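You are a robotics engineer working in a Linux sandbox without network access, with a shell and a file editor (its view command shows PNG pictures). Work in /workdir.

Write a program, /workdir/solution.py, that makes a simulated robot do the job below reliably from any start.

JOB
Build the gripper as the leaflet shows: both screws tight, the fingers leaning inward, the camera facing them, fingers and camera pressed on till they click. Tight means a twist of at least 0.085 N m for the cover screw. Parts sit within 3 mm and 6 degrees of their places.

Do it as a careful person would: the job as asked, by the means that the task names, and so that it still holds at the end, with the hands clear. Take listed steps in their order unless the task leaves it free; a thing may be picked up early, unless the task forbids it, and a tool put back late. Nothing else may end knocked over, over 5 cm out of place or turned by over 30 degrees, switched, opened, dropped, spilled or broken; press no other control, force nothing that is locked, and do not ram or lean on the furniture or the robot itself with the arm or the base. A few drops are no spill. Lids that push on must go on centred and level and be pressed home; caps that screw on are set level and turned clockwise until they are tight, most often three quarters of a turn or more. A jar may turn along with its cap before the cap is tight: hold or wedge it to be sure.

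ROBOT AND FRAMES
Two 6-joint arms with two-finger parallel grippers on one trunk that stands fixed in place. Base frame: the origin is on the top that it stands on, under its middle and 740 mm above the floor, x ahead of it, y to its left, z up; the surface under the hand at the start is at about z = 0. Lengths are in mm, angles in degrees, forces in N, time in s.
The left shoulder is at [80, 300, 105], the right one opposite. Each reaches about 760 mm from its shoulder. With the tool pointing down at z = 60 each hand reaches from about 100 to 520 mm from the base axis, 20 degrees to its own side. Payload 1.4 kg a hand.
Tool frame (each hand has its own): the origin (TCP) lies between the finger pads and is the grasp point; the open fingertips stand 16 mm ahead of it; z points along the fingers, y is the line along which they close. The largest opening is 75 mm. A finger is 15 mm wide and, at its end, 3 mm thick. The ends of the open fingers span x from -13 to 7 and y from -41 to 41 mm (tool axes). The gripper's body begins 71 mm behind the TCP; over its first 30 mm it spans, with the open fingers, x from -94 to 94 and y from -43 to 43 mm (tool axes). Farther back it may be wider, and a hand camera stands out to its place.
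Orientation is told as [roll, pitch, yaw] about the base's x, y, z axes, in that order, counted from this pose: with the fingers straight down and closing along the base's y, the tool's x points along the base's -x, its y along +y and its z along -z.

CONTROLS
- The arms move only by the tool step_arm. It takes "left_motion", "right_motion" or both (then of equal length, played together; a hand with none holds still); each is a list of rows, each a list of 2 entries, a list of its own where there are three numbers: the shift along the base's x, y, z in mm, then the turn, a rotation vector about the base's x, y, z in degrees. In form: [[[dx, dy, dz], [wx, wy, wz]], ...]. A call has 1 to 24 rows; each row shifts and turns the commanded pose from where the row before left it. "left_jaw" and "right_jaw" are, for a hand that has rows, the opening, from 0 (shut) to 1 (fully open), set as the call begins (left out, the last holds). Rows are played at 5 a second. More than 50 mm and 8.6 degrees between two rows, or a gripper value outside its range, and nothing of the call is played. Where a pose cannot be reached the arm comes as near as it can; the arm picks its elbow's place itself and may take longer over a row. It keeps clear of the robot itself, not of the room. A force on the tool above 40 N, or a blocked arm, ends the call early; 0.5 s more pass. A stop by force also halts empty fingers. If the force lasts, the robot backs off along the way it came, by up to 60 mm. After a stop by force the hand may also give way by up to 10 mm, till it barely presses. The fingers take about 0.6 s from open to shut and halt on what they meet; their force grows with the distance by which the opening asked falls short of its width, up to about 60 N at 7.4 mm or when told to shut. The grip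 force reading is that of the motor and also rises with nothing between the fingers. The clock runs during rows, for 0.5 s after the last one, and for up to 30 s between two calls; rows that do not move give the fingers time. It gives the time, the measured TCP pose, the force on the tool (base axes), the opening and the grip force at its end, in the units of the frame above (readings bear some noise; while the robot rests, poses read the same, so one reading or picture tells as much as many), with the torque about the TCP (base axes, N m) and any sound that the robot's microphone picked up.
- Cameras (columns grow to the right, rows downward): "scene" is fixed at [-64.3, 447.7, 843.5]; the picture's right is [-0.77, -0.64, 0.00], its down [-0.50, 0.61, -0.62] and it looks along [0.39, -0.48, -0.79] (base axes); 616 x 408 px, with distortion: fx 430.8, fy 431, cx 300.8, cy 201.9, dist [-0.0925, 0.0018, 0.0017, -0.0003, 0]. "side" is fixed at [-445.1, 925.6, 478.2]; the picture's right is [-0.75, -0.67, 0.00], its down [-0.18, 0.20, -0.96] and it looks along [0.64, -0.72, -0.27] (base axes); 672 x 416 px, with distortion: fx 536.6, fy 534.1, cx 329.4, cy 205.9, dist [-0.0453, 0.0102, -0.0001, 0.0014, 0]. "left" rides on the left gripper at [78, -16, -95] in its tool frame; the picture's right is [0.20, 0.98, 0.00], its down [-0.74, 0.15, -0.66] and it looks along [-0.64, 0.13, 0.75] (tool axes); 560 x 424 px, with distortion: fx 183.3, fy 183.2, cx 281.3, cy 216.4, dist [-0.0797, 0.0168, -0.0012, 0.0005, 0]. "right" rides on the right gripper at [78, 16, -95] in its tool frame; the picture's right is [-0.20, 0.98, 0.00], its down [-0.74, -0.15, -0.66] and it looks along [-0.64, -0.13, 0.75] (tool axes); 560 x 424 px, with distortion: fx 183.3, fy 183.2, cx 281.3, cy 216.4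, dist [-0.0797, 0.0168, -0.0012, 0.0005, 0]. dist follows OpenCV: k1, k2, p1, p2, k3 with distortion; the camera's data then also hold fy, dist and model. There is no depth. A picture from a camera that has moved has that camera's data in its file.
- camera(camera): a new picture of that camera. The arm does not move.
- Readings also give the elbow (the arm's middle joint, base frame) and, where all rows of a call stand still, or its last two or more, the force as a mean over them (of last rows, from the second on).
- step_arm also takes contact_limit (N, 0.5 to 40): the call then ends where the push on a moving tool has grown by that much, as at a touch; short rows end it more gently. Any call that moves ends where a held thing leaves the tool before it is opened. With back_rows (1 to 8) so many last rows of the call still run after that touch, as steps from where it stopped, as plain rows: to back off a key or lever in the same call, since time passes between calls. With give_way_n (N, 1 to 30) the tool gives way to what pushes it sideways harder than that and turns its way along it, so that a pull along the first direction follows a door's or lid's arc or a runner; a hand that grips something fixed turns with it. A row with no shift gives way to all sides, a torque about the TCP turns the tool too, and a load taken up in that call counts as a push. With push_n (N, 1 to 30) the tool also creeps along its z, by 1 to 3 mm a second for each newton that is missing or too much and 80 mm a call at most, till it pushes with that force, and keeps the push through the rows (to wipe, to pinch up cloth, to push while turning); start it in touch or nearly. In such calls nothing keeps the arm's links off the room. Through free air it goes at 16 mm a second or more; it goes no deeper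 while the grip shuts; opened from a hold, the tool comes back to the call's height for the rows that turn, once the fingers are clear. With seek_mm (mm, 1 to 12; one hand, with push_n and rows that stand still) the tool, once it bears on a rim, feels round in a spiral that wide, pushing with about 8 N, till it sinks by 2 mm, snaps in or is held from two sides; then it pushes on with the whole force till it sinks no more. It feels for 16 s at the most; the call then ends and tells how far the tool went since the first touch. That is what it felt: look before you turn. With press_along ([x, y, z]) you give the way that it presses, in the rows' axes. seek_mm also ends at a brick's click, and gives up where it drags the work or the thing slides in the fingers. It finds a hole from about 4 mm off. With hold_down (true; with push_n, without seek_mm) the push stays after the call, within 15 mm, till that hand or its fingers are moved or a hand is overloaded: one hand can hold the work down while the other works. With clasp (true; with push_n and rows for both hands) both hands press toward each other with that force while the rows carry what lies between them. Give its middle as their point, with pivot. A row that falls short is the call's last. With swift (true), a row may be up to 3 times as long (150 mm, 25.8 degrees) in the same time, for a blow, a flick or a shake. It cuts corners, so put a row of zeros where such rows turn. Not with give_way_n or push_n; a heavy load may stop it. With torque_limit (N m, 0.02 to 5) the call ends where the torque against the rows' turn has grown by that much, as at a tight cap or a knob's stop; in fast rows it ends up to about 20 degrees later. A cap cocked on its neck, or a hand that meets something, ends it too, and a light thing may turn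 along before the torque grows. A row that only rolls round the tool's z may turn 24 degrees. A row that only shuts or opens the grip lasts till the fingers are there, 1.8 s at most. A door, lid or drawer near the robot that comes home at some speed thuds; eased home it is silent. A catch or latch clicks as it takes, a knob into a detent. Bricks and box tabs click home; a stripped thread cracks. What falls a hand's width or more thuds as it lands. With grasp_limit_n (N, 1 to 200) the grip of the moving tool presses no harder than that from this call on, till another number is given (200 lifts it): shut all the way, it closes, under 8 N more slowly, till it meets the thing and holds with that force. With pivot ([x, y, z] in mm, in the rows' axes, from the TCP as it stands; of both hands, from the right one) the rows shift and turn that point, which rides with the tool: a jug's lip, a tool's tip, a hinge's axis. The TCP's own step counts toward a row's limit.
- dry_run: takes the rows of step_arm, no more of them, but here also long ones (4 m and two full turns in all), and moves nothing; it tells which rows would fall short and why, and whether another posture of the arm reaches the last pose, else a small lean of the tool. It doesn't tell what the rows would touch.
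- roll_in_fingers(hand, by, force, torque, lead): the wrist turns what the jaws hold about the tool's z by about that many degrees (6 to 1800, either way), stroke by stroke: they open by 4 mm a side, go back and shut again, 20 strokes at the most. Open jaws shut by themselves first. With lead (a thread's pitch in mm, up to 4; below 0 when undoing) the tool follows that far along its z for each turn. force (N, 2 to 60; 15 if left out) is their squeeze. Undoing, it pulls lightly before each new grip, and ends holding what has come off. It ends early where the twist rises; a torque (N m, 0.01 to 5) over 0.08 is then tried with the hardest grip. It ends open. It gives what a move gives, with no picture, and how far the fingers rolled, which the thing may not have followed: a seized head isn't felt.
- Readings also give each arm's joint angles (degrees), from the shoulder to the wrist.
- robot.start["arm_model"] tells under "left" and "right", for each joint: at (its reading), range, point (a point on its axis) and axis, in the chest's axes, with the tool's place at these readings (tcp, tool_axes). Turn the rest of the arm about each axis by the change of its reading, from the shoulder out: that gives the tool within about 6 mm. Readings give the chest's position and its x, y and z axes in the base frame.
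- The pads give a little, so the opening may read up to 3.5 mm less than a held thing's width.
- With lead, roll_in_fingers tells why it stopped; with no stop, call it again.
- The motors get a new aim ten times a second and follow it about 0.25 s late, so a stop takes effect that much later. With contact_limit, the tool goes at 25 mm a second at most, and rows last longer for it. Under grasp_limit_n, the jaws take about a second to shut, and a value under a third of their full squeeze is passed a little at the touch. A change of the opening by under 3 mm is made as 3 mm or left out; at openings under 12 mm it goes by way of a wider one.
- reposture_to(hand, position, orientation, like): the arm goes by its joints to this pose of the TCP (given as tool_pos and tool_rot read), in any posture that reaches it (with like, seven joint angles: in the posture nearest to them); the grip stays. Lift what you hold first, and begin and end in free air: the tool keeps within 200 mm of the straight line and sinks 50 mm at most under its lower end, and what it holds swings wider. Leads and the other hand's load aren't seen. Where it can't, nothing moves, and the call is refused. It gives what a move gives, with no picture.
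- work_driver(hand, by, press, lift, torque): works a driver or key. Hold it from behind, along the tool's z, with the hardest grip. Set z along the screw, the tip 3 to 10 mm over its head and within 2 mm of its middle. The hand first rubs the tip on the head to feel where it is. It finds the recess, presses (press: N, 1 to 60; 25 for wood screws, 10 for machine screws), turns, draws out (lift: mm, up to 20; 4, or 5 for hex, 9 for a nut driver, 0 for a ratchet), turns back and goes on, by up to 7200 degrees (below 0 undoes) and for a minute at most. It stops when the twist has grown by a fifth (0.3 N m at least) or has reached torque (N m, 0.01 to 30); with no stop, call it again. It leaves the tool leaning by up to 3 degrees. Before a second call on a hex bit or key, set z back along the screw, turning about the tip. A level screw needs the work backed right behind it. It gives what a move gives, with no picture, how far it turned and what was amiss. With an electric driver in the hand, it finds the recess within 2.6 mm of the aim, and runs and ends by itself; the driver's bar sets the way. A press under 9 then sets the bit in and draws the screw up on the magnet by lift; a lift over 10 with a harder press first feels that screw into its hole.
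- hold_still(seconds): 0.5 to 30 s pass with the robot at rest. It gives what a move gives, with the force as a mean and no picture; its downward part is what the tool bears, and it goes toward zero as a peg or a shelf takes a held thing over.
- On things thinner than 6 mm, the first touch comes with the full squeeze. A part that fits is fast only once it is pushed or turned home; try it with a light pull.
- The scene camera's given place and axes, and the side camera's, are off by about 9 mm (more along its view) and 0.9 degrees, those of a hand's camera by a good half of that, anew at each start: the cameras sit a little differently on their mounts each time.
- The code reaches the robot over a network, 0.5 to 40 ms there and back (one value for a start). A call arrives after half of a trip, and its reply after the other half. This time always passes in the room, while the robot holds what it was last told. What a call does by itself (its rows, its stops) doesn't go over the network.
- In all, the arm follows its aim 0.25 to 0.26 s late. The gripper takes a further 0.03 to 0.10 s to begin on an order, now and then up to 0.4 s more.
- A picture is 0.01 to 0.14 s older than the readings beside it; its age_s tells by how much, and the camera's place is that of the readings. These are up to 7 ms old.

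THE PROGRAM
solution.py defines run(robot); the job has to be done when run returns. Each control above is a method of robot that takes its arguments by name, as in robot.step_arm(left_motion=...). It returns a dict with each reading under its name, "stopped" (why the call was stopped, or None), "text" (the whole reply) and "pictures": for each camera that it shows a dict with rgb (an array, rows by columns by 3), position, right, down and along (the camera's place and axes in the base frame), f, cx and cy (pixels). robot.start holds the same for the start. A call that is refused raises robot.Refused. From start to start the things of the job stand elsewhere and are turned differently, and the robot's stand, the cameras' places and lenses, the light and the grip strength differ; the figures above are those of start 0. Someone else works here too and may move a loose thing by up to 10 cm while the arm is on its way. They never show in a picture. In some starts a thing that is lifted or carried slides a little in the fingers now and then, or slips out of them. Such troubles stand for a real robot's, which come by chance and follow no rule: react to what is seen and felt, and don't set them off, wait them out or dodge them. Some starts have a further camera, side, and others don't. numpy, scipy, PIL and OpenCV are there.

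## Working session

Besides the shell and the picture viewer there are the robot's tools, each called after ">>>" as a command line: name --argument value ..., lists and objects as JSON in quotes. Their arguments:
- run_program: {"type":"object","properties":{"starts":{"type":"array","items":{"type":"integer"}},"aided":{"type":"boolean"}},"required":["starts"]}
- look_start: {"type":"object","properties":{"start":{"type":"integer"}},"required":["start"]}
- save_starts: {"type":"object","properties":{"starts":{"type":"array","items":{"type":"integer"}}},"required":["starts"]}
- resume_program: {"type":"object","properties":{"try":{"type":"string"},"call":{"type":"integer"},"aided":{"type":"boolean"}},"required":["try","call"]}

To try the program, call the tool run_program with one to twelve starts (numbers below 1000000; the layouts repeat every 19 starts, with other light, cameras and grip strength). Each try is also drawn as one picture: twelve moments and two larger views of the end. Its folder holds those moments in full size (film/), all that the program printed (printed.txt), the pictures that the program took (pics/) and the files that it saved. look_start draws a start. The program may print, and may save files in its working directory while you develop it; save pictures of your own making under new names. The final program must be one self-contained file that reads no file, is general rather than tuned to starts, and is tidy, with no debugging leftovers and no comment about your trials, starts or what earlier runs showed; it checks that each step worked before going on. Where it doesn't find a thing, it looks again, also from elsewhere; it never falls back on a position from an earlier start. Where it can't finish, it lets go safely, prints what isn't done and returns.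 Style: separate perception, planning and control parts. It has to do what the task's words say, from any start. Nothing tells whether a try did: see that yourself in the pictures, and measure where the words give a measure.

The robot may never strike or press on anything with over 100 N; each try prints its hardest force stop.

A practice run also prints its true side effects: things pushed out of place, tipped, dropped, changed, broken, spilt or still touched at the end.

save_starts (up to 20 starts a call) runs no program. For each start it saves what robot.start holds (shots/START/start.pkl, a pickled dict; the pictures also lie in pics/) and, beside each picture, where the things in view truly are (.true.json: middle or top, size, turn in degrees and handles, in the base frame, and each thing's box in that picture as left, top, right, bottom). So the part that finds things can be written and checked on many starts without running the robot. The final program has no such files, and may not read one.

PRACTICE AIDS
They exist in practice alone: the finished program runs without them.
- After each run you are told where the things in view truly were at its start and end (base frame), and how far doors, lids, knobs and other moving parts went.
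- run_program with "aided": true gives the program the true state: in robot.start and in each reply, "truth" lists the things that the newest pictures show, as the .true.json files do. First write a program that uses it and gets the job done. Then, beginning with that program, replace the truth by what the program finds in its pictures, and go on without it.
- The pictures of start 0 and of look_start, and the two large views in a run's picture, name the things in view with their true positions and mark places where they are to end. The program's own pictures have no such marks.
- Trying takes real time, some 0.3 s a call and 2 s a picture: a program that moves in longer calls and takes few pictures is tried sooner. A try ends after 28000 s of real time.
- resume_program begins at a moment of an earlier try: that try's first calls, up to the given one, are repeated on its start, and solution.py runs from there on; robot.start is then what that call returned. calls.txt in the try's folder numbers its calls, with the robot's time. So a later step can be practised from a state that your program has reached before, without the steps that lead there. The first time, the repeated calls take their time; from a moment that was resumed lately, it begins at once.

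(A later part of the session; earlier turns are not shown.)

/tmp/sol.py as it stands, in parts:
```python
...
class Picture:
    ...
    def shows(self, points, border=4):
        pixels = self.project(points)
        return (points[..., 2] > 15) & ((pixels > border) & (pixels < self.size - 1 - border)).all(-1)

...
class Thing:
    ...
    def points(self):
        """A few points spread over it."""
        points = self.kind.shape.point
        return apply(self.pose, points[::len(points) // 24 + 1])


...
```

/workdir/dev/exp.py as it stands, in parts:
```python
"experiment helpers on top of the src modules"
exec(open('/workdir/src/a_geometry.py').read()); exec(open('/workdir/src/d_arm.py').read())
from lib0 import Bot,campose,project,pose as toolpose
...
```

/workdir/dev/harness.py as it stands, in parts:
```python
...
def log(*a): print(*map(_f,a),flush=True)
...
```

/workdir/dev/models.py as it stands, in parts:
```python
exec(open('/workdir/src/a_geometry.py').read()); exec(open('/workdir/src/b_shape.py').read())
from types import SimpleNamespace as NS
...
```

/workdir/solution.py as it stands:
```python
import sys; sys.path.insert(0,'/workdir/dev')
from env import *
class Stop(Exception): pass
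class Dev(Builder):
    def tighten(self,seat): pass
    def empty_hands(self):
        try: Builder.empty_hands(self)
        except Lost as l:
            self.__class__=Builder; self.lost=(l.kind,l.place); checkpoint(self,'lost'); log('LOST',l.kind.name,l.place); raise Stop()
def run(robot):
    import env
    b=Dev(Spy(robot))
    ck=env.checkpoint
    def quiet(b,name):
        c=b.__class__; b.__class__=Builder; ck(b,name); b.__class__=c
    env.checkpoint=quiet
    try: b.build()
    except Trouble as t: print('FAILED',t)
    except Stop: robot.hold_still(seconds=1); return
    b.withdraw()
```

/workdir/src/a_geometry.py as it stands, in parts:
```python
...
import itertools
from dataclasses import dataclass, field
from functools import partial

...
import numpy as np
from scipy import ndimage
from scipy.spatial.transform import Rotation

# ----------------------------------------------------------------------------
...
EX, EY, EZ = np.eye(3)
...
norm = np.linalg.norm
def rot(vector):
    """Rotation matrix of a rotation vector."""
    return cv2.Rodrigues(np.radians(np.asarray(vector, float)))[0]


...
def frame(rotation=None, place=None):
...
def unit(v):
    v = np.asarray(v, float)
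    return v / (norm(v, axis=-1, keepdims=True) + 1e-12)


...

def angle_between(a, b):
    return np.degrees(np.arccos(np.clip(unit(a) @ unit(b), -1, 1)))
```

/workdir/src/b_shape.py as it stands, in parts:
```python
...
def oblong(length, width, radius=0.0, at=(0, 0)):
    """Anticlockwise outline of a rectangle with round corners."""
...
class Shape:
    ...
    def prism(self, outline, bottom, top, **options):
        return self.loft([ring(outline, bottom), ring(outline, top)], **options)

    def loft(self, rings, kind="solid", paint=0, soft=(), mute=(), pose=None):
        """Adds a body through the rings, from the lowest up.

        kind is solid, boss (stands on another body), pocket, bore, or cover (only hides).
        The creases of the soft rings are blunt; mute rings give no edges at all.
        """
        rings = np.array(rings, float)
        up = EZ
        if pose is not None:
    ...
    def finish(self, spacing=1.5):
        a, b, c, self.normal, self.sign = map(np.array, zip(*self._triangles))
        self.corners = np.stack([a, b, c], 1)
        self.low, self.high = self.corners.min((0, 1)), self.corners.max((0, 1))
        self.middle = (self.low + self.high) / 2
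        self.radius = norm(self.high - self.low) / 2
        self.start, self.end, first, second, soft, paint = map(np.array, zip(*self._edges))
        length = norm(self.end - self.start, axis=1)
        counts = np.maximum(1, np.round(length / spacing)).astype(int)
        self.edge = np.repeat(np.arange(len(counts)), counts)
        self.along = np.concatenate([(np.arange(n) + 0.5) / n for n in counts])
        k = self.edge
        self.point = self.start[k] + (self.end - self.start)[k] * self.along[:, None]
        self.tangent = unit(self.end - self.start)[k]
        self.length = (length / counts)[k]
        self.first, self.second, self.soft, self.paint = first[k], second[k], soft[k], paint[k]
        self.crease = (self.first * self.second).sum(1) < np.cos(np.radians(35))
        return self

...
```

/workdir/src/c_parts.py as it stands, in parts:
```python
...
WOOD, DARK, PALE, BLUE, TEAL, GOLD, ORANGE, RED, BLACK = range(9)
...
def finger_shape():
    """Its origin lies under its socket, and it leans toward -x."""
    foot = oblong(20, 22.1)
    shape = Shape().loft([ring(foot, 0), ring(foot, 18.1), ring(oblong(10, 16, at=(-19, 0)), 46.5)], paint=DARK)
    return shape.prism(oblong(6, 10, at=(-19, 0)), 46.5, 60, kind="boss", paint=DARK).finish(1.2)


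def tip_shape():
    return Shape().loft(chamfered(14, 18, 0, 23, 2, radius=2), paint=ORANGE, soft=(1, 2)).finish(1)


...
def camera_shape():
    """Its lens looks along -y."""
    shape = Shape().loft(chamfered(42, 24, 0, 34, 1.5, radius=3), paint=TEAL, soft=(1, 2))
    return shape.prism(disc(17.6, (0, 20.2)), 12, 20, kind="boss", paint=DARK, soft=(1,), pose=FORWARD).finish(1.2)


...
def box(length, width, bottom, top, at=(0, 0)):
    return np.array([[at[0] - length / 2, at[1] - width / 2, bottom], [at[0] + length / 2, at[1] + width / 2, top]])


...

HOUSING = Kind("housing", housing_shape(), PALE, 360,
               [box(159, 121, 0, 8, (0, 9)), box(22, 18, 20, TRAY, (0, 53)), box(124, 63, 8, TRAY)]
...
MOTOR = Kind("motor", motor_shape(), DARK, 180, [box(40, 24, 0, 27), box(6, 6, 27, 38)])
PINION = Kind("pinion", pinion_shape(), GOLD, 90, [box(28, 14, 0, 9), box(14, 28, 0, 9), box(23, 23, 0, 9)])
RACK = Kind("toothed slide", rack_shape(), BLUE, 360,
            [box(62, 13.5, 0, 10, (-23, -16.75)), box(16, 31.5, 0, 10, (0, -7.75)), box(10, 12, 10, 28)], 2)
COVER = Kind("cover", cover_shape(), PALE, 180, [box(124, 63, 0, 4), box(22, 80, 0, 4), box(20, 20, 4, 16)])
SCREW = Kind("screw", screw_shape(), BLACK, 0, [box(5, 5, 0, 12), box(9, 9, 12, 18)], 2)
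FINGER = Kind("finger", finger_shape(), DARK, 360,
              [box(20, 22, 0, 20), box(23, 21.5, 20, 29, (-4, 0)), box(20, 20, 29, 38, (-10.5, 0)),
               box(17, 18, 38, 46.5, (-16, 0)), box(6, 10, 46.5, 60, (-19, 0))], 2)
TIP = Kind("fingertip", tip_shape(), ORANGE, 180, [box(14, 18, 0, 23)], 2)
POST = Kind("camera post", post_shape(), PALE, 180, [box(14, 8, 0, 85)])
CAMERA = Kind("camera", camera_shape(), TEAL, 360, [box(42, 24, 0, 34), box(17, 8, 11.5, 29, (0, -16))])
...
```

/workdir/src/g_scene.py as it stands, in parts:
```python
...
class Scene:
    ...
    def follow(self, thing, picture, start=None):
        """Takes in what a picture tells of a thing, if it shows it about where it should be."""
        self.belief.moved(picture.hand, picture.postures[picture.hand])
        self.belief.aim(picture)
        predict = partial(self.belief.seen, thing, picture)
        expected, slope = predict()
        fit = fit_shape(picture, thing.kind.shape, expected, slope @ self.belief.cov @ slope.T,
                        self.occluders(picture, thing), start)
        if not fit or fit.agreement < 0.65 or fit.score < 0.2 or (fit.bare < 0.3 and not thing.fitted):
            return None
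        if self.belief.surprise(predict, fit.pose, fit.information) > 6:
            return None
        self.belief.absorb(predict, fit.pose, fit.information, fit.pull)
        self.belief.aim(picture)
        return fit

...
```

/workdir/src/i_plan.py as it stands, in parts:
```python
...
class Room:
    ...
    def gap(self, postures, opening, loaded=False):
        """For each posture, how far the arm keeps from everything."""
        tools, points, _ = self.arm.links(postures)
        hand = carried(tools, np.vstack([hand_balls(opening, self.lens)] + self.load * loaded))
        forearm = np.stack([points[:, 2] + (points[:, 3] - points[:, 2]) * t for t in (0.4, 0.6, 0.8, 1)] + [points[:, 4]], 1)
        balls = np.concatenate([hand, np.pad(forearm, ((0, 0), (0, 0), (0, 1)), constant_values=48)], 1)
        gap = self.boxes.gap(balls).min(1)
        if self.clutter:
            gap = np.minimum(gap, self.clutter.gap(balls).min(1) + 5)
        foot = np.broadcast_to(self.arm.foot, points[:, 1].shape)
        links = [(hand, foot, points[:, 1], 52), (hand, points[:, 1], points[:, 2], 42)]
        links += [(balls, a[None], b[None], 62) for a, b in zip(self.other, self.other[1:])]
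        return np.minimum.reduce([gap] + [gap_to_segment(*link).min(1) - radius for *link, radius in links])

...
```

```bash
cd /workdir; cat src/k_job.py; cat build.py; cat dev/env.py dev/harness.py
```

```text
# ----------------------------------------------------------------------------
# The job
# ----------------------------------------------------------------------------

LOOSE_KINDS = (HOLDER, COVER, RACK, CAMERA, TIP, PINION, MOTOR, FINGER, SCREW)
THREAD = 6.0
SEARCH = np.array([0.55 * np.sqrt(max(k - 2, 0)) * np.array([np.cos(2.4 * k), np.sin(2.4 * k)]) for k in range(18)])


@dataclass(eq=False)
class Seat:
    """Where a part belongs on the one under it.

    On its way there it can catch on ledges so many mm higher, and it takes a shove (N) to pass them.
    It is pressed home with up to push (N), or else let go drop mm higher.
    """
    name: str
    kind: Kind
    under: "Seat"
    pose: np.ndarray
    ledges: tuple
    shove: float = 0.0
    push: float = 8.0
    clicks: bool = False
    drop: float = 0.0
    thing: Thing = None

    def place(self, turn=0):
        return self.under.thing.pose @ self.pose @ upright(0, 0, 0, turn)


def leaflet(housing):
    """The seats, in the order of the leaflet."""
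    base = Seat("housing", HOUSING, None, np.eye(4), (), thing=housing)
    motor = Seat("motor", MOTOR, base, shift([0, 0, 24.3]), (27.7,), push=0, drop=13)
    pinion = Seat("pinion", PINION, motor, shift([0, 0, 28]), (10,))
    racks = [Seat(f"{which} slide", RACK, base, upright(x, 0, TRAY, turn), (10.5,))
             for which, x, turn in (("first", 36, 0), ("second", -36, 180))]
    cover = Seat("cover", COVER, base, shift([0, 0, RIM]), (17.5, 4))
    screws = [Seat(f"{which} screw", SCREW, base, shift([0, y, LID - 12 + THREAD]), (6,), push=4)
              for which, y in (("first", 32), ("second", -32))]
    fingers = [Seat(rack.name.replace("slide", "finger"), FINGER, rack, shift([0, 0, 15.5]), (12,), push=34, clicks=True)
               for rack in racks]
    tips = [Seat(finger.name + "tip", TIP, finger, shift([-19, 0, 46]), (12,), shove=12, push=20) for finger in fingers]
    post = Seat("camera post", POST, base, shift([0, 53, 32.2]), (20,))
    camera = Seat("camera", CAMERA, post, shift([0, 0, 74.8]), (10,), push=34, clicks=True)
    return [motor, pinion, *racks, cover, *screws, *fingers, *tips, post, camera]


class Handler:
    """Looks for parts, takes them and sets them down."""

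    def __init__(self, robot):
        self.scene = Scene(robot.start)
        self.belief = self.scene.belief
        self.rig = Rig(robot, self.belief)
        self.arms = {hand: Arm(self.rig, hand) for hand in HANDS}
        self.planner = Planner(self.scene, self.rig.postures)
        self.move = None

    def survey(self):
        """Looks over the whole table with each hand in turn."""
        for hand, arm in self.arms.items():
            self.scene.pictures.append(self.rig.picture(hand, self.rig.robot.start))
            self.scene.see_own_hand(self.scene.pictures[-1])
            arm.travel([arm.solve(shift([-48, 0, 56]) @ turned_about(arm.pose[:3, 3], [0, -8, 0]) @ arm.pose)], 10)
            arm.travel([PARKED])
        for hand, arm in self.arms.items():
            for postures in SURVEY, SECOND_SURVEY:
                for posture in postures:
                    arm.travel([posture])
                    self.scene.pictures.append(self.rig.picture(hand))
                self.scene.see_own_hand(self.scene.pictures[-1])
                arm.travel([PARKED])
                if self.scene.locate_housing(hand):
                    break
            else:
                raise Trouble("the housing is not to be seen")

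    def take_stock(self):
        for kind in LOOSE_KINDS:
            self.scene.search(kind, self.scene.pictures)
            if kind is HOLDER and self.scene.all(HOLDER):
                self.scene.find_post(self.scene.pictures)
        self.planner.clutter = Clutter(self.scene)
        for kind in LOOSE_KINDS:
            if len(self.scene.all(kind)) < kind.count:
                self.hunt(kind)

    def hunt(self, kind, near=None):
        """Looks for missing things of a kind: around where one was last known to be, then everywhere."""
        pictures = []
        for points, count in self.planner.hiding_places(near):
            for hand, tool in itertools.islice(self.planner.viewpoints(points, backs=(110, 150)), count):
                self.go(self.arms[hand], tool, 10)
                self.look(hand, self.scene.housing)
                pictures.append(self.picture)
            self.scene.search(kind, pictures[-8:])
            log("hunt", kind.name, points.mean(0), len(pictures), self.scene.debug)
            if len(self.scene.all(kind)) == kind.count:
                return

    def look(self, hand, *things):
        """Takes a picture and follows the things in it; tells whether it showed the last one."""
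        self.picture = self.rig.picture(hand)
        fits = [self.scene.follow(thing, self.picture) for thing in things]
        self.fits = [f and round(f.agreement, 2) for f in fits]  # dev
        return bool(fits[-1])

    def inspect(self, thing, times=1):
        """Looks at a thing from near by, from several sides if need be; tells whether it is where it should be."""
        seen = 0
        for hand, tool in itertools.islice(self.planner.viewpoints(thing.points, thing), times + 1):
            self.go(self.arms[hand], tool, 45)
            seen += self.look(hand, self.scene.housing, thing)
            log("inspect", thing.kind.name, hand, self.fits)
            snap(self, [thing])
            if seen == times:
                break
        return seen > 0

    def lose(self, thing, why):
        place = self.belief.located(thing, self.rig.postures)[0][:3, 3]
        self.belief.things.remove(thing)
        return Lost(f"the {thing.kind.name} {why}", thing.kind, place)

    def go(self, arm, goal, opening=None):
        """Brings the hand to a pose by a clear way, the other arm standing aside."""
        for other in self.arms.values():
            if other is not arm:
                self.park(other)
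        (posture,), (room,) = arm.true.solve(goal)
        if room < 1:
            raise Trouble(f"the {arm.hand} arm cannot reach that far")
        self.reach(arm, posture, opening)

    def park(self, arm):
        if np.abs(arm.posture - PARKED).max() > 5:
            self.reach(arm, PARKED)

    def reach(self, arm, posture, opening=None):
        path = self.planner.room(arm.hand).path(arm.posture, posture, max(opening or 0, arm.opening))
        if path is None:
            raise Trouble(f"no clear way for the {arm.hand} arm")
        arm.travel(path, opening)

    def pick(self, move):
        thing, hold, hand = move.thing, move.hold, move.hold.hand
        arm, housing, rise = self.arms[hand], self.scene.housing, approach(thing.kind)

        def above(height):
            return shift([0, 0, height]) @ thing.pose @ hold.pose

        self.belief.loosen(thing, spread(2, 2, 0, 0, 0, 3))
        hidden = self.scene.bared(apply(above(rise), self.belief.mounts[hand][:3, 3]), thing.points, thing).mean() < 0.6
        if hidden and not self.inspect(thing, 2):
            raise self.lose(thing, "is not where it was")
        self.go(arm, above(rise), hold.grip.width + SPARE)
        seen = self.look(hand, housing, thing) or hidden
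        log("over", self.fits, hidden, truth_of(self, thing))
        snap(self, [thing])
        if not seen:
            if not self.inspect(thing, 2):
                raise self.lose(thing, "is not where it was")
            self.go(arm, above(rise), hold.grip.width + SPARE)
            self.look(hand, housing, thing)
        arm.settle(above(12), 2)
        self.look(hand, housing, thing)
        arm.settle(above(3), 1.2)
        arm.settle(above(0), 0.8)
        self.look(hand, housing, thing)
        if not hold.grip.fits(arm.jaws(0, 4)):
            log("missed", arm.opening, truth_of(self, thing))
            arm.jaws(hold.grip.width + SPARE, 3)
            arm.rise(rise)
            raise self.lose(thing, "was not between the fingers")
        self.belief.hand_over(thing, hand, self.rig.postures)
        self.belief.clamp(thing, hold)
        self.move = move
        arm.rise(30)
        self.look(hand, thing)
        log("lifted", as_step(hold.pose @ thing.pose), self.fits, arm.opening, truth_of(self, thing))

    def let_go(self, arm, thing):
        self.belief.hand_over(thing, None, self.rig.postures)
        self.move = None
        arm.jaws(arm.opening + SPARE, 3)
        arm.rise(approach(thing.kind))

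    def set_down(self, arm, thing, spot):
        def goal(height):
            return shift([0, 0, height]) @ spot @ inv(thing.pose)

        self.go(arm, goal(25))
        self.look(arm.hand, self.scene.housing, thing)
        arm.settle(goal(4), 2, thing.pose[:3, 3])
        arm.slide([goal(height) for height in np.linspace(3, -4, 8)], 2)
        log("set down", as_step(inv(spot) @ arm.pose @ thing.pose), arm.force)
        arm.relax()
        self.let_go(arm, thing)
        self.belief.reset(thing, upright(*thing.pose[:2, 3], 0, yaw_of(thing.pose)), spread(1.5, 1.5, 0.1, 0.1, 0.1, 2))
        self.look(arm.hand, thing)
        snap(self, [thing])

    def empty_hands(self):
        """Sets down what a hand still holds."""
        if self.move:
            thing, hold = self.move.thing, self.move.hold
            arm = self.arms[hold.hand]
            if not hold.grip.fits(arm.jaws(0)):
                self.move = None
                raise self.lose(thing, "slipped out of the fingers")
            arm.rise(30)
            self.set_down(arm, thing, self.planner.resting_place(thing, hold))


class Builder(Handler):
    """Fits the parts, one seat after the other."""

    def __init__(self, robot):
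        super().__init__(robot)
        self.seats, self.done = [], []

    def build(self):
        if not self.seats:
            self.survey()
            checkpoint(self, "survey")
            self.take_stock()
            self.seats = leaflet(self.scene.housing)
            checkpoint(self, "stock")
        for seat in self.seats:
            if seat.name in self.done:  # dev
                continue  # dev
            self.persist(self.fit, seat)
            if seat.kind is SCREW:
                self.persist(self.tighten, seat)
            self.done.append(seat.name)
            checkpoint(self, seat.name.replace(" ", ""))

    def persist(self, step, seat):
        """Tries a step until it has worked, clearing up after each failure."""
        lost = None
        for _ in range(12):
            try:
                self.empty_hands()
                if lost:
                    self.hunt(lost.kind, lost.place)
                    lost = None
                return step(seat)
            except Trouble as trouble:
                print(f"{seat.name}: {trouble}")
                lost = trouble if isinstance(trouble, Lost) else lost
        raise Trouble(f"the {seat.name} could not be fitted")

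    def fit(self, seat):
        """Brings a part to its seat, by way of a spot on the table if it needs another hold."""
        turns = np.arange(0, 360, seat.kind.period or 30)
        for _ in range(5):
            things = [thing for thing in self.scene.all(seat.kind) if not thing.fitted]
            if not things:
                raise Lost(f"no {seat.kind.name} is in sight", seat.kind, None)
            places = [seat.place(turn) @ shift([0, 0, seat.drop]) for turn in turns]
            move = self.planner.choose(things, places, seat.ledges[0] - seat.drop + 12)
            log(seat.name, move.merit, move.hold.hand, move.hold.grip, move.hold.liking, move.place, move.spot is not None and as_step(move.spot))
            if move.merit < 0:
                raise Trouble("no hand can take it there")
            arm = self.arms[move.hold.hand]
            self.planner.tried(move)
            self.pick(move)
            if move.spot is None:
                self.insert(arm, move.thing, seat, turns[move.place])
                return self.release(arm, move.thing, seat, turns[move.place])
            self.set_down(arm, move.thing, move.spot)
        raise Trouble("no hold leads to the seat")

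    def insert(self, arm, thing, seat, turn):
        """Lowers a held part past each ledge, lifting it and trying a little aside where it catches, and presses it home."""
        marks = list(dict.fromkeys([self.scene.housing, seat.under.thing, thing]))

        def goal(height, aside=(0, 0)):
            return seat.place(turn) @ shift([*aside, height]) @ inv(thing.pose)

        def offset():
            return (inv(seat.place(turn)) @ arm.pose @ thing.pose)[:3, 3]

        def press(force):
            arm.push(goal(offset()[2], offset()[:2] / 2), force, thing.pose[:3, 3])

        self.go(arm, goal(seat.ledges[0] + 12))
        self.look(arm.hand, *marks)
        log("arrived", self.fits, offset(), arm.opening, truth_of(self, thing))
        arm.sounds.clear()
        for ledge in seat.ledges:
            drift = np.zeros(2)
            for aside in SEARCH:
                arm.settle(goal(ledge + 2.5, aside - drift), 0.7, thing.pose[:3, 3])
                self.look(arm.hand, *marks)
                snap(self, marks[::-1]) if not aside.any() else 0
                arm.slide([goal(ledge + height, aside - drift) for height in np.linspace(1.5, -7, 9)], 2)
                drift += 0.4 * (offset()[:2] - aside)
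                if seat.shove:
                    press(seat.shove)
                log("tried", self.fits, aside, offset(), arm.force)
                if offset()[2] < ledge - min(3, 0.55 * ledge) - 0.17 * seat.shove:
                    break
            else:
                raise Trouble("it does not go in")
        aside = offset()[:2] / 2
        arm.slide([goal(height, aside) for height in np.linspace(offset()[2] - 3, seat.drop - (not seat.drop), 6)], 2)
        for force in np.linspace(0, seat.push, int(seat.push / 4) + 1)[1:]:
            if seat.clicks and arm.sounds:
                break
            press(force)
        log("pushed", seat.push and force, offset(), arm.force, arm.sounds)
        arm.relax()
        log("relaxed", offset(), arm.force)
        if seat.clicks and not arm.sounds:
            raise Trouble("it does not click")

    def release(self, arm, thing, seat, turn):
        """Lets go of a part in its seat, and makes sure that it sits there."""
        self.let_go(arm, thing)
        thing.pose = thing.pose @ shift([0, 0, -seat.drop])
        self.belief.loosen(thing, spread(2, 2, 2, 2, 2, 2))
        self.belief.assume(partial(self.belief.relative, thing, seat.under.thing, self.rig.postures),
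                           seat.pose @ upright(0, 0, 0, turn), [0.5, 0.5, 1.5, 0.5, 0.5, 1])
        thing.fitted = True
        seen = self.look(arm.hand, self.scene.housing, thing) or self.inspect(thing)
        off = as_step(inv(seat.place(turn)) @ thing.pose)
        log("left", self.fits, off, truth_of(self, thing))
        snap(self, [thing, seat.under.thing])
        if not seen:
            raise self.lose(thing, "is not in its seat")
        if norm(off[:3]) > 2.7:
            thing.fitted = False
            raise Trouble("it does not sit right")
        seat.thing = thing

    def tighten(self, seat):
        """Turns a screw down with the fingers until it twists back hard."""
        housing, screw, home = seat.under.thing, seat.thing, seat.pose @ shift([0, 0, -THREAD])
        hand, tools = self.planner.stroke(screw, housing.pose @ home)
        if len(tools) < 6:
            raise Trouble("there is no room to turn it")
        arm, stroke, turned = self.arms[hand], inv(housing.pose) @ tools, 0.0
        self.go(arm, shift([0, 0, 25]) @ tools[0], 20)
        self.look(hand, housing, screw)
        tools = housing.pose @ stroke
        while turned < 360 * THREAD + 1200:
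            arm.settle(tools[0], 1.2)
            arm.jaws(0, 4)
            reached, twist = arm.twist_through(shift([0, 0, -3 * (turned < 300)]) @ tools)
            turned += max(reached, 3) * Planner.STROKE_STEP
            arm.relax()
            arm.jaws(20)
            if twist > 0.14:
                break
            arm.slide(tools[reached::-1], 0)
        log("turned", hand, len(tools), turned, twist, arm.sounds)
        arm.rise(25)
        self.belief.loosen(screw, spread(0.2, 0.2, 3, 0.1, 0.1, 1))
        screw.pose = housing.pose @ home @ shift([0, 0, max(THREAD - turned / 360, 0) / 2])
        seen = self.look(hand, housing, screw) or self.inspect(screw)
        height = (inv(housing.pose @ home) @ screw.pose)[2, 3]
        log("tight", self.fits, height, truth_of(self, screw))
        snap(self, [screw, housing])
        if twist <= 0.14 or not seen or height > 1.8:
            raise Trouble("it is not tight yet")

    def withdraw(self):
        """Leaves both hands empty and clear of everything."""
        for step in (self.empty_hands, *(partial(self.park, arm) for arm in self.arms.values())):
            try:
                step()
            except Trouble as trouble:
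                print(trouble)


def run(robot):
    builder = Builder(robot)
    try:
        builder.build()
    except Trouble as trouble:
        left = [seat.name for seat in builder.seats if seat.name not in builder.done]
        print(f"Not finished, as {trouble}. Still to do: {', '.join(left) or 'everything'}.")
    else:
        print("The gripper is built.")
    builder.withdraw()
"concatenate src into one file without the development statements"
import glob,re,sys,ast
text=''.join(open(f).read() for f in sorted(glob.glob('/workdir/src/*.py')))
out=[]
for line in text.split('\n'):
    s=line.strip()
    if s.startswith(('log(','snap(','checkpoint(','self.debug')) or s.endswith('# dev'): continue
    out.append(line)
text='\n'.join(out)
ast.parse(text)
open(sys.argv[1] if len(sys.argv)>1 else '/workdir/solution.py','w').write(text)
print(len(out),'lines; longest',max(map(len,out)))
import glob as _g
for _f in sorted(_g.glob('/workdir/src/*.py'))+['/workdir/dev/harness.py']: exec(compile(open(_f).read(),_f,'exec'))
TRUE_NAME={'motor':'gripper motor','pinion':'drive pinion','toothed slide':'toothed slide','finger':'gripper finger','fingertip':'fingertip','screw':'cover screw','camera':'wrist camera','cover':'slotted cover','camera post':'camera post','tool holder':'tool holder','key':'t-handle hex key'}
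def true_pose(kind,t):
    return upright(*t['centre'][:2],t['foot_top_z'][0],t['yaw'])@shift(-kind.shape.middle*[1,1,0])
def all_truth(D):
    T={}
    for L in [D['start'].get('truth')]+[e.get('truth') for e in D['log']]:
        for t in L or []: T[(t['name'],tuple(t['centre']))]=t
    return list(T.values())
"dev harness: exec'd after the src files"
import pickle,time,os,json,sys
np.set_printoptions(suppress=True,linewidth=170,precision=2)
class Spy:
    "counts calls, keeps truth"
    def __init__(s,robot,n=0): s._r=robot; s.n=n; s.start=robot.start; s.Refused=robot.Refused; s.truth=None; s.all=[(0,robot.start.get('truth') or [])] if robot.start else []
    def __getattr__(s,k):
        f=getattr(s._r,k)
        def g(**a):
            r=f(**a); s.n+=1
            odd={k:v for k,v in r.items() if v and not k.startswith(('left_','right_','left joints','right joints','chest','text','truth','time_s','pictures','taken'))}
            if odd: print('  !',s.n,odd)
            if r.get('truth'):
                s.truth=r['truth']; s.all.append((s.n,r['truth']))
            return r
        return g
def _shared():
    S={k:v for k,v in globals().items() if isinstance(v,(Kind,type)) and k[0].isalpha() and getattr(v,'__module__',None)==Kind.__module__}
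    return S
class _P(pickle.Pickler):
    def persistent_id(s,o):
        if isinstance(o,Spy): return 'robot'
        if isinstance(o,(Kind,type)):
            for k,v in s.sh.items():
                if v is o: return k
    def reducer_override(s,o):
        if isinstance(o,Picture):
            d=dict(o.__dict__); d['rgb']=d['rgb'].astype(np.uint8); d['_maps']={}
            return object.__new__,(Picture,),d
        return NotImplemented
class _U(pickle.Unpickler):
    def persistent_load(s,k): return s.robot if k=='robot' else globals()[k]
def _set(self,d): self.__dict__.update(d); self.rgb=self.rgb.astype(np.float32)
Picture.__setstate__=_set
def save(o,name):
    with open(name,'wb') as f: p=_P(f); p.sh=_shared(); p.dump(o)
def load(name,robot=None):
    with open(name,'rb') as f: u=_U(f); u.robot=robot; return u.load()
def checkpoint(b,name):
    n=b.rig.robot.n; b.truths=b.rig.robot.all if name in('survey','stock') else None; save((n,b),f'ck_{name}.pkl'); print(f'== {name}: call {n}, t={b.rig.reading["time_s"]}')
def resume(robot,path):
    spy=Spy(robot); spy.n,b=load(path,spy)
    if b.seats:
        old={s.name:s.thing for s in b.seats}; b.seats=leaflet(b.scene.all(HOUSING)[0])
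        for s in b.seats: s.thing=old.get(s.name)
    return b
def overlay(b,picture,things,centre=None,half=45,size=450,draw=True):
    "zoomed crop with believed outlines"
    B=b.belief; B.aim(picture)
    c=apply(B.seen(things[0],picture)[0],things[0].kind.shape.middle) if centre is None else apply(picture.view,centre)
    uv=picture.project(c); r=half*picture.focal[0]/c[2]; k=size/(2*r)
    M=np.array([[k,0,size/2-k*uv[0]],[0,k,size/2-k*uv[1]]])
    im=cv2.warpAffine((255*(picture.rgb/255)**.7).astype(np.uint8),M,(size,size),flags=cv2.INTER_CUBIC)
    for i,t in enumerate(things if draw else []):
        o=Outline(picture,t.kind.shape,B.seen(t,picture)[0],b.scene.occluders(picture,t))
        for p in o.pixel@M[:,:2].T+M[:,2]: cv2.circle(im,tuple(np.round(p*8).astype(int)),6,[(255,0,0),(0,255,0),(255,255,0),(255,0,255)][i%4],-1,cv2.LINE_AA,3)
    return im
def sheet(ims,cols,out='/tmp/a.png'):
    h=max(i.shape[0] for i in ims); w=max(i.shape[1] for i in ims); W=np.zeros((-(-len(ims)//cols)*h,cols*w,3),np.uint8)
    for k,i in enumerate(ims): W[k//cols*h:k//cols*h+i.shape[0],k%cols*w:k%cols*w+i.shape[1]]=i
    cv2.imwrite(out,W[...,::-1])
def sd(b,thing,other):
    p,s=b.belief.relative(thing,other,b.rig.postures); return np.sqrt(np.diag(s@b.belief.cov@s.T))
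def _f(x):
    if isinstance(x,Grip): return f"G({x.yaw},w{x.width},lip{x.lip:.0f})"
    if isinstance(x,(float,np.floating)): return f'{x:.2f}'
    if isinstance(x,np.ndarray): return '['+' '.join(_f(v) for v in x)+']'
    if isinstance(x,(list,tuple)): return '('+','.join(_f(v) for v in x)+')'
    return str(x)
def log(*a): print(*map(_f,a),flush=True)
SNAPS=[]
def snap(b,things,half=None):
    SNAPS.append(overlay(b,b.picture,things,half=half or things[0].kind.shape.radius+15,size=330))
    k=(len(SNAPS)-1)//12; sheet(SNAPS[12*k:],4,f'ov{k}.png')
def truly(b,kind):
    H=upright(*b.scene.all(HOUSING)[0].pose[:2,3],0,yaw_of(b.scene.all(HOUSING)[0].pose))
    log('truth',[(as_step(inv(H)@true_pose(kind,t))[[0,1,2,5]],{k:v for k,v in t.items() if k not in('name','centre','yaw','size','foot_top_z','box')}) for t in b.rig.robot.truth or [] if t['name']==TRUE_NAME[kind.name]])

def truth_of(b,thing):
    "true minus believed middle (base axes), yaw, tilt true/believed"
    P=b.belief.located(thing,b.rig.postures)[0]; c=apply(P,thing.kind.shape.middle)
    T=[t for t in b.rig.robot.truth or [] if t['name']==TRUE_NAME[thing.kind.name]]
    if not T: return 'T-'
    t=min(T,key=lambda t:norm(np.array(t['centre'])-c)); d=np.array(t['centre'])-c
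    dy=wrap(t['yaw']-yaw_of(P),thing.kind.period) if thing.kind.period else 0
    return f"T[{d[0]:.1f} {d[1]:.1f} {d[2]:.1f} y{dy:.0f} t{t['tilt']}/{angle_between(P[:3,2],EZ):.0f}]"
```

```bash
cd /workdir; python - <<'E'
import re
def sub(f,a,b):
    t=open(f).read(); assert t.count(a)==1,(f,a,t.count(a)); open(f,'w').write(t.replace(a,b))
sub('src/i_plan.py','(hand, foot, points[:, 1], 52)','(hand, foot, points[:, 1], 62)')
sub('src/g_scene.py','if not fit or fit.agreement < 0.65 or fit.score < 0.2 or (fit.bare','if not fit or fit.agreement + min(fit.score, 0.45) < 0.95 or (fit.bare')
E
cp solution.py dev/sol_lost.py; cat dev/sol_lost.py; python build.py; mkdir -p keep; cp solution.py keep/v1.py; cp -r src keep/src_v1; cat dev/ev.py dev/pl.py
```

```text
import sys; sys.path.insert(0,'/workdir/dev')
from env import *
class Stop(Exception): pass
class Dev(Builder):
    def tighten(self,seat): pass
    def empty_hands(self):
        try: Builder.empty_hands(self)
        except Lost as l:
            self.__class__=Builder; self.lost=(l.kind,l.place); checkpoint(self,'lost'); log('LOST',l.kind.name,l.place); raise Stop()
def run(robot):
    import env
    b=Dev(Spy(robot))
    ck=env.checkpoint
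    def quiet(b,name):
        c=b.__class__; b.__class__=Builder; ck(b,name); b.__class__=c
    env.checkpoint=quiet
    try: b.build()
    except Trouble as t: print('FAILED',t)
    except Stop: robot.hold_still(seconds=1); return
    b.withdraw()
2201 lines; longest 152
from env import *
import glob
def ck(s,name='survey'):
    return resume(type('R',(),dict(start=None,Refused=None)),sorted(glob.glob(f'/workdir/runs/0[23][90]_start{s}/ck_{name}.pkl'))[-1])
def truths(b):
    T={}
    for n,L in b.truths:
        for t in L: T[(t['name'],tuple(np.round(t['centre'])))]=t
    return list(T.values())
if __name__=='__main__':
  for s in sys.argv[1:]:
    t0=time.time(); n,b=load(f'/tmp/ck{s}.pkl'); S=b.scene; TR=truths(b)
    print('start',s)
    for kind in LOOSE_KINDS:
        if kind is COVER: S.find_post(S.pictures)
        S.search(kind,S.pictures); out=[]; bad=len(S.all(kind))<kind.count
        tr=[true_pose(kind,t) for t in TR if t['name']==TRUE_NAME[kind.name]]
        for th in S.all(kind):
            P=min(tr,key=lambda P:norm(P[:3,3]-th.pose[:3,3]))
            dy=wrap(yaw_of(th.pose)-yaw_of(P),kind.period or 1e-9)
            if kind is FINGER: pass
            out.append(f"{(th.pose-P)[:3,3].round(1)} {dy:.1f}")
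            bad|=norm((th.pose-P)[:3,3])>5 or abs(dy)>6
        ms=sorted([float(d[0]) for d in S.debug],reverse=True)
        dd=[m for m,p in S.debug if p and min(norm(P[:2,3]-p) for P in tr)>12]; gg=[max([m for m,p in S.debug if p and norm(P[:2,3]-p)<12]+[0]) for P in tr]
        weak=min(gg)<max(dd+[0.05])+0.15
        if bad or weak: print(f'  {"BAD" if bad else "   "} {kind.name:14}',*out,'|',[(float(m),p) for m,p in S.debug if m>0.15],'true',[P[:2,3].round().tolist() for P in tr] if bad else '')
    P=[true_pose(POST,t) for t in TR if t['name']=='camera post'][0]; log('  post',(S.all(POST)[0].pose-P)[:3,3],'t',time.time()-t0)
    b.planner.clutter=Clutter(S); b.seats=leaflet(S.housing); save((n,b),f'/tmp/st{s}.pkl')
from ev import *
for s in sys.argv[1:]:
    t0=time.time(); n,b=load(f'/tmp/st{s}.pkl'); S=b.scene; TR=truths(b); P=b.planner; b.seats=leaflet(S.housing)
    for t in TR:
        if t['name']=='cover screw' and min(norm(th.pose[:2,3]-t['centre'][:2]) for th in S.all(SCREW))>8: S.belief.add(SCREW,true_pose(SCREW,t),np.eye(6))
    out=[]
    for seat in b.seats:
        turns=np.arange(0,360,seat.kind.period or 30); txt=seat.name.replace('first ','1').replace('second ','2')[:7]+':'
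        for k in range(4):
            things=[t for t in S.all(seat.kind) if not t.fitted]
            places=[seat.place(turn)@shift([0,0,seat.drop]) for turn in turns]
            m=P.choose(things,places,seat.ledges[0]-seat.drop+12)
            txt+=f'{m.hold.hand[0]}{m.merit:.2f}'+('>' if m.spot is not None else '')
            if m.merit<0: 
                txt+='!!!'+str([round(P.merits(t,[t.pose],approach(t.kind)).max(),2) for t in things])+str(round(P.merits(things[0],places,seat.ledges[0]-seat.drop+12).max(),2)); m.place=0; break
            if m.spot is None: break
            m.thing.pose=m.spot
        m.thing.pose=seat.place(turns[m.place or 0]); m.thing.fitted=True; seat.thing=m.thing
        if seat.kind is SCREW:
            m.thing.pose=m.thing.pose@shift([0,0,-THREAD]); h,tools=P.stroke(m.thing,m.thing.pose); txt+=f'[{h and h[0]}{len(tools)}]'
        out.append(txt)
    print(s,S.housing.pose[:2,3].round(),*out,round(time.time()-t0),flush=True)
```

>>> run_program --starts '[107]'

```text
start 107: the program ran to its end; ended at 1340 s after 847 calls; force stops 0; side effects: none; picture: runs/034_start107/film.png
truly, at the start (base frame, mm): gripper motor middle [378.0, -10.0, 19.0], turned 89.0 degrees; drive pinion middle [364.0, 330.0, 5.0], turned -142.0 degrees; toothed slide middle [395.0, 425.0, 14.0], turned -76.0 degrees; toothed slide middle [489.0, 354.0, 14.0], turned 177.0 degrees; slotted cover middle [280.0, 207.0, 8.0], turned 33.0 degrees; fingertip middle [260.0, -165.0, 12.0], turned -112.0 degrees; fingertip middle [500.0, -178.0, 12.0], turned -168.0 degrees; camera post middle [514.0, -49.0, 47.0], turned -80.0 degrees; cover screw middle [235.0, -22.0, 9.0], turned -128.0 degrees; cover screw middle [253.0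, -67.0, 9.0], turned -9.0 degrees; gripper finger middle [432.0, 233.0, 30.0], turned -44.0 degrees; gripper finger middle [407.0, -240.0, 30.0], turned 180.0 degrees; wrist camera middle [390.0, -126.0, 17.0], turned -130.0 degrees; t-handle hex key middle [522.0, -95.0, 57.0], turned -80.0 degrees; filament spool middle [665.0, -350.0, 31.0], turned -71.0 degrees; tool holder middle [512.0, -34.0, 13.0], turned -80.0 degrees
truly, at the end (base frame, mm): gripper motor middle [380.0, 120.0, 43.0], turned 90.0 degrees; drive pinion middle [380.0, 121.0, 57.0], turned 89.0 degrees; toothed slide middle [372.0, 108.0, 66.0], turned -90.0 degrees; toothed slide middle [388.0, 134.0, 66.0], turned 89.0 degrees; slotted cover middle [380.0, 120.0, 71.0], turned -90.0 degrees; fingertip middle [380.0, 104.0, 125.0], turned -90.0 degrees; fingertip middle [380.0, 138.0, 125.0], turned -91.0 degrees; camera post middle [433.0, 120.0, 75.0], turned -89.0 degrees; cover screw middle [412.0, 120.0, 64.0], turned 101.0 degrees; cover screw middle [348.0, 120.0, 64.0], turned -132.0 degrees; gripper finger middle [380.0, 92.0, 98.0], turned -90.0 degrees; gripper finger middle [380.0, 150.0, 98.0], turned 89.0 degrees; wrist camera middle [429.0, 120.0, 124.0], turned -88.0 degrees; t-handle hex key middle [520.0, -96.0, 57.0], turned -80.0 degrees; filament spool middle [665.0, -350.0, 31.0], turned -71.0 degrees; parts bin middle [655.0, 470.0, 63.0], turned -90.0 degrees
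camera: it does not go in
The gripper is built.
```

View /workdir/runs/034_start107/film.png

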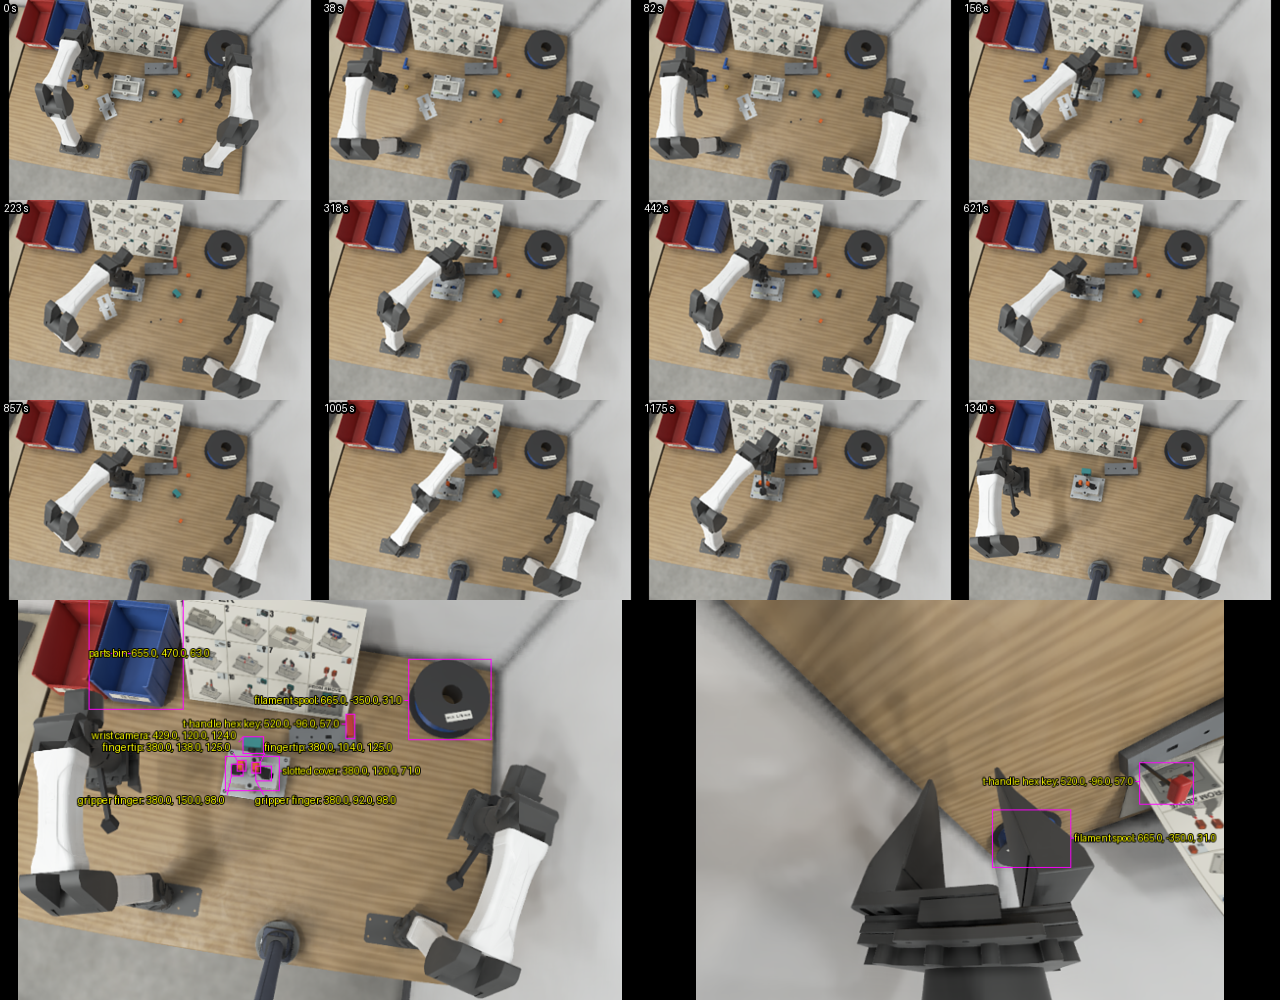

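```bash
ls /workdir/runs/034_start107/ /workdir/runs/034_start107/film; ls /workdir/start0 /workdir/start0/pics
```

```text
/workdir/runs/034_start107/:
calls.txt
film
film.png
pics
printed.txt
solution.py

/workdir/runs/034_start107/film:
00_0s.png
01_38s.png
02_82s.png
03_156s.png
04_223s.png
05_318s.png
06_442s.png
07_621s.png
08_857s.png
09_1005s.png
10_1175s.png
11_1340s.png
/workdir/start0:
pics

/workdir/start0/pics:
000_left.json
000_left.png
000_right.json
000_right.png
000_scene.json
000_scene.png
000_side.json
000_side.png
```

```bash
cd /workdir/runs/034_start107; ls -l --time-style=full-iso . | head; ls -l --time-style=full-iso pics | sed -n '2,4p;$p'; ls pics | wc -l; ls -l --time-style=full-iso /workdir/keep/v1.py; uptime; ps aux --sort=-%cpu | head -5
```

```text
total 1564
-rw-r--r-- 1 agent agent   17556 1970-01-01 00:00:00.000000000 +0000 calls.txt
drwxr-xr-x 2 agent agent    4096 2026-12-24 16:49:42.361516747 +0000 film
-rw-r--r-- 1 agent agent 1453913 1970-01-01 00:00:00.000000000 +0000 film.png
drwxr-xr-x 2 agent agent   12288 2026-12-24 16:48:58.739336263 +0000 pics
-rw-r--r-- 1 agent agent      48 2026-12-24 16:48:58.825514911 +0000 printed.txt
-rw-r--r-- 1 agent agent  105605 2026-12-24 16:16:16.785600016 +0000 solution.py
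-rw-r--r-- 1 agent agent    275 1970-01-01 00:00:00.000000000 +0000 000_left.json
-rw-r--r-- 1 agent agent 295412 1970-01-01 00:00:00.000000000 +0000 000_left.png
-rw-r--r-- 1 agent agent    276 1970-01-01 00:00:00.000000000 +0000 000_right.json
-rw-r--r-- 1 agent agent 285299 1970-01-01 00:00:00.000000000 +0000 902_left.png
354
-rw-r--r-- 1 agent agent 105605 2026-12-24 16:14:41.528373333 +0000 /workdir/keep/v1.py
 16:50:38 up  6:40,  0 users,  load average: 0.49, 0.19, 0.08
USER       PID %CPU %MEM    VSZ   RSS TTY      STAT START   TIME COMMAND
root         1  0.3  0.3  66196 14256 ?        S<Ll 10:10   1:19 /process_api --firecracker-init --addr 0.0.0.0:2024 --max-ws-buffer-size 32768 --block-local-connections --log-vsock-port 5002 --control-vsock-port 5001 --listen-vsock-port 2024 --tcp-readiness-only --auth-required
root      2133  0.2  0.0      0     0 ?        I    11:05   1:00 [kdamond.0]
root      6407  0.1  0.0      0     0 ?        I    16:49   0:00 [kworker/1:2-mm_percpu_wq]
```

```bash
cd /workdir; cat > dev/sub.py <<'E'
def sub(f,a,b):
    f='/workdir/src/'+f; t=open(f).read(); assert t.count(a)==1,(f,a,t.count(a)); open(f,'w').write(t.replace(a,b))
def between(f,a,z,b):
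    "replace from a up to (not including) z; z=None: to the end"
    f='/workdir/src/'+f; t=open(f).read(); assert t.count(a)==1,(f,a,t.count(a)); i=t.index(a); j=len(t) if z is None else t.index(z,i+len(a)); open(f,'w').write(t[:i]+b+t[j:])
E
cd dev; python - <<'E'
from sub import *
sub('a_geometry.py','from scipy import ndimage\n','from scipy import ndimage\nfrom scipy.spatial import ConvexHull, KDTree\n')
sub('a_geometry.py','from dataclasses import dataclass, field\nfrom functools import partial','from dataclasses import dataclass\nfrom functools import cached_property, partial')
sub('a_geometry.py','''def angle_between(a, b):
    return np.degrees(np.arccos(np.clip(unit(a) @ unit(b), -1, 1)))
''','''def angle_between(a, b):
    return np.degrees(np.arccos(np.clip((unit(a) * unit(b)).sum(-1), -1, 1)))


def levelling(up):
    """The shortest turn that makes a direction point upward."""
    axis = np.cross(up, EZ)
    return rot((unit(axis) if norm(axis) > 1e-6 else EX) * angle_between(up, EZ))


def directions(count):
    """So many directions, spread evenly."""
    z, turn = 1 - (2 * np.arange(count) + 1) / count, np.arange(count) * np.pi * (3 - np.sqrt(5))
    return np.c_[np.sqrt(1 - z * z) * np.cos(turn), np.sqrt(1 - z * z) * np.sin(turn), z]
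''')
sub('b_shape.py','''    def loft(self, rings''','''    def socket(self, length, width, depth, paint):
        """Adds a pocket that opens downward, around the origin."""
        return self.prism(oblong(length, width), -depth, 0, kind="pocket", paint=paint, mute=(0,), pose=frame(rot([180, 0, 0])))

    def loft(self, rings''')
sub('b_shape.py','''        self.middle = (self.low''','''        hull = ConvexHull(self.corners.reshape(-1, 3))
        self.hull, self.facets = hull.points[hull.vertices], np.unique(hull.equations[:, :3].round(5), axis=0)
        self.middle = (self.low''')
sub('c_parts.py','''    return shape.prism(oblong(6, 10, at=(-19, 0)), 46.5, 60, kind="boss", paint=DARK).finish(1.2)''',
'''    return shape.prism(oblong(6, 10, at=(-19, 0)), 46.5, 60, kind="boss", paint=DARK).socket(10.3, 12.3, 12.5, DARK).finish(1.2)''')
sub('c_parts.py','paint=ORANGE, soft=(1, 2)).finish(1)','paint=ORANGE, soft=(1, 2)).socket(6.3, 10.3, 14, ORANGE).finish(1)')
sub('c_parts.py','radius=3), paint=TEAL, soft=(1, 2))','radius=3), paint=TEAL, soft=(1, 2)).socket(14.3, 8.3, 10, TEAL)')
between('c_parts.py','@dataclass(eq=False)\nclass Kind','HOUSING = Kind','''@dataclass(eq=False)
class Kind:
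    """A sort of thing. It looks the same when turned by period, and also upside down if it flips.

    How such a thing lies is told by its "up": the direction in its own axes that points upward.
    """
    name: str
    shape: Shape
    colour: int
    period: float
    boxes: list
    count: int = 1
    flips: bool = False

    @cached_property
    def likenesses(self):
        """The turns after which it looks the same."""
        turns = np.array([rot([0, 0, turn]) for turn in np.arange(0, 360, self.period or 5)])
        return np.vstack([turns, turns @ rot([180, 0, 0])]) if self.flips else turns

    def unlike(self, a, b):
        """The angle between two of its poses, as far as it shows."""
        traces = ((a[:3, :3] @ self.likenesses) * b[:3, :3]).sum((1, 2))
        return np.degrees(np.arccos(np.clip((traces.max() - 1) / 2, -1, 1)))

    def lying(self, up):
        """Its pose on a level surface, with its middle over the origin."""
        axes = levelling(up)
        return frame(axes, [*-(axes @ self.shape.middle)[:2], -(self.shape.hull @ axes[2]).min()])

    @cached_property
    def _tumble(self):
        centre = np.average(np.mean(self.boxes, 1), 0, [np.prod(high - low) for low, high in self.boxes])
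        ups = KDTree(np.vstack([-self.shape.facets, directions(3000)]))
        heights = ((centre - self.shape.hull) @ ups.data.T).max(0)
        steps, near = ups.query(ups.data, 14)
        lower = near[np.arange(ups.n), ((heights[near] - heights[:, None]) / (steps + 0.01)).argmin(1)]
        for _ in range(8):
            lower = lower[lower]
        return ups, ups.data[lower]

    def toppled(self, up):
        """How it comes to rest when it is let go on a level surface."""
        ups, ends = self._tumble
        return ends[ups.query(up)[1]]

    @cached_property
    def rests(self):
        """The ways in which it is likely to lie, the upright one first."""
        ends, counts = np.unique(self.toppled(directions(1000)), axis=0, return_counts=True)
        rests = [EZ]
        for up in ends[np.argsort(-counts)]:
            alike = angle_between(ends[:, None], self.likenesses @ up).min(1) < 12
            if counts[alike].sum() > 15 and angle_between(np.array(rests)[:, None], self.likenesses @ up).min() > 12:
                rests.append(up)
        return rests


''')
sub('c_parts.py','box(23, 23, 0, 9)])','box(23, 23, 0, 9)], flips=True)')
E
cat > t20.py <<'E'
from env import *
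for kind in (MOTOR,PINION,RACK,COVER,SCREW,FINGER,TIP,POST,CAMERA):
    t=time.time(); R=kind.rests; E=kind.toppled(directions(1000))
    log(kind.name,[(r,int((angle_between(E[:,None],kind.likenesses@r).min(1)<12).sum())) for r in R],time.time()-t)
E
python t20.py
```

```text
motor (([0.00 0.00 1.00],181),([0.00 -1.00 -0.00],491),([-1.00 -0.00 -0.00],180),([0.00 0.73 -0.68],62),([-0.52 0.00 -0.86],77)) 0.01
pinion (([0.00 0.00 1.00],693),([0.26 -0.97 0.00],187),([-0.71 0.71 0.00],93),([-0.87 0.50 -0.00],17)) 0.01
toothed slide (([0.00 0.00 1.00],310),([0.00 0.69 -0.72],180),([-0.00 1.00 0.00],112),([0.38 -0.93 -0.00],180),([-0.98 -0.00 -0.18],86),([0.34 -0.00 -0.94],57),([0.42 -0.40 -0.82],27),([-0.00 0.96 -0.29],21),([-0.02 0.74 0.68],17)) 0.01
cover (([0.00 0.00 1.00],464),([0.00 0.00 -1.00],523)) 0.01
screw (([0.00 0.00 1.00],12),([-0.00 0.00 -1.00],98),([-0.55 0.82 0.17],890)) 0.01
finger (([0.00 0.00 1.00],49),([-0.85 -0.00 -0.53],251),([-0.00 -0.99 -0.11],248),([-0.00 0.99 -0.11],221),([0.96 0.00 0.29],200),([0.67 0.72 0.16],18)) 0.01
fingertip (([0.00 0.00 1.00],102),([-1.00 -0.00 -0.00],492),([0.00 1.00 0.00],268),([-0.00 -0.00 -1.00],67),([0.26 -0.97 0.00],20),([0.71 0.71 0.00],30),([-0.00 0.71 -0.71],16)) 0.01
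camera post (([0.00 0.00 1.00],4),([0.00 -1.00 0.00],464),([1.00 -0.00 0.00],171),([-0.72 -0.70 -0.00],118),([0.78 -0.62 0.01],124),([0.97 0.24 0.00],80),([0.95 -0.31 -0.00],120)) 0.01
camera (([0.00 0.00 1.00],143),([-0.00 -1.00 -0.00],234),([0.00 -0.00 -1.00],137),([1.00 -0.00 0.00],91),([-1.00 0.00 0.00],89),([0.00 0.82 0.58],69),([-0.00 1.00 -0.00],52),([-0.62 0.78 0.00],55),([0.00 0.46 -0.89],48),([0.62 0.78 0.00],51),([-0.00 -0.71 -0.71],16)) 0.01
```

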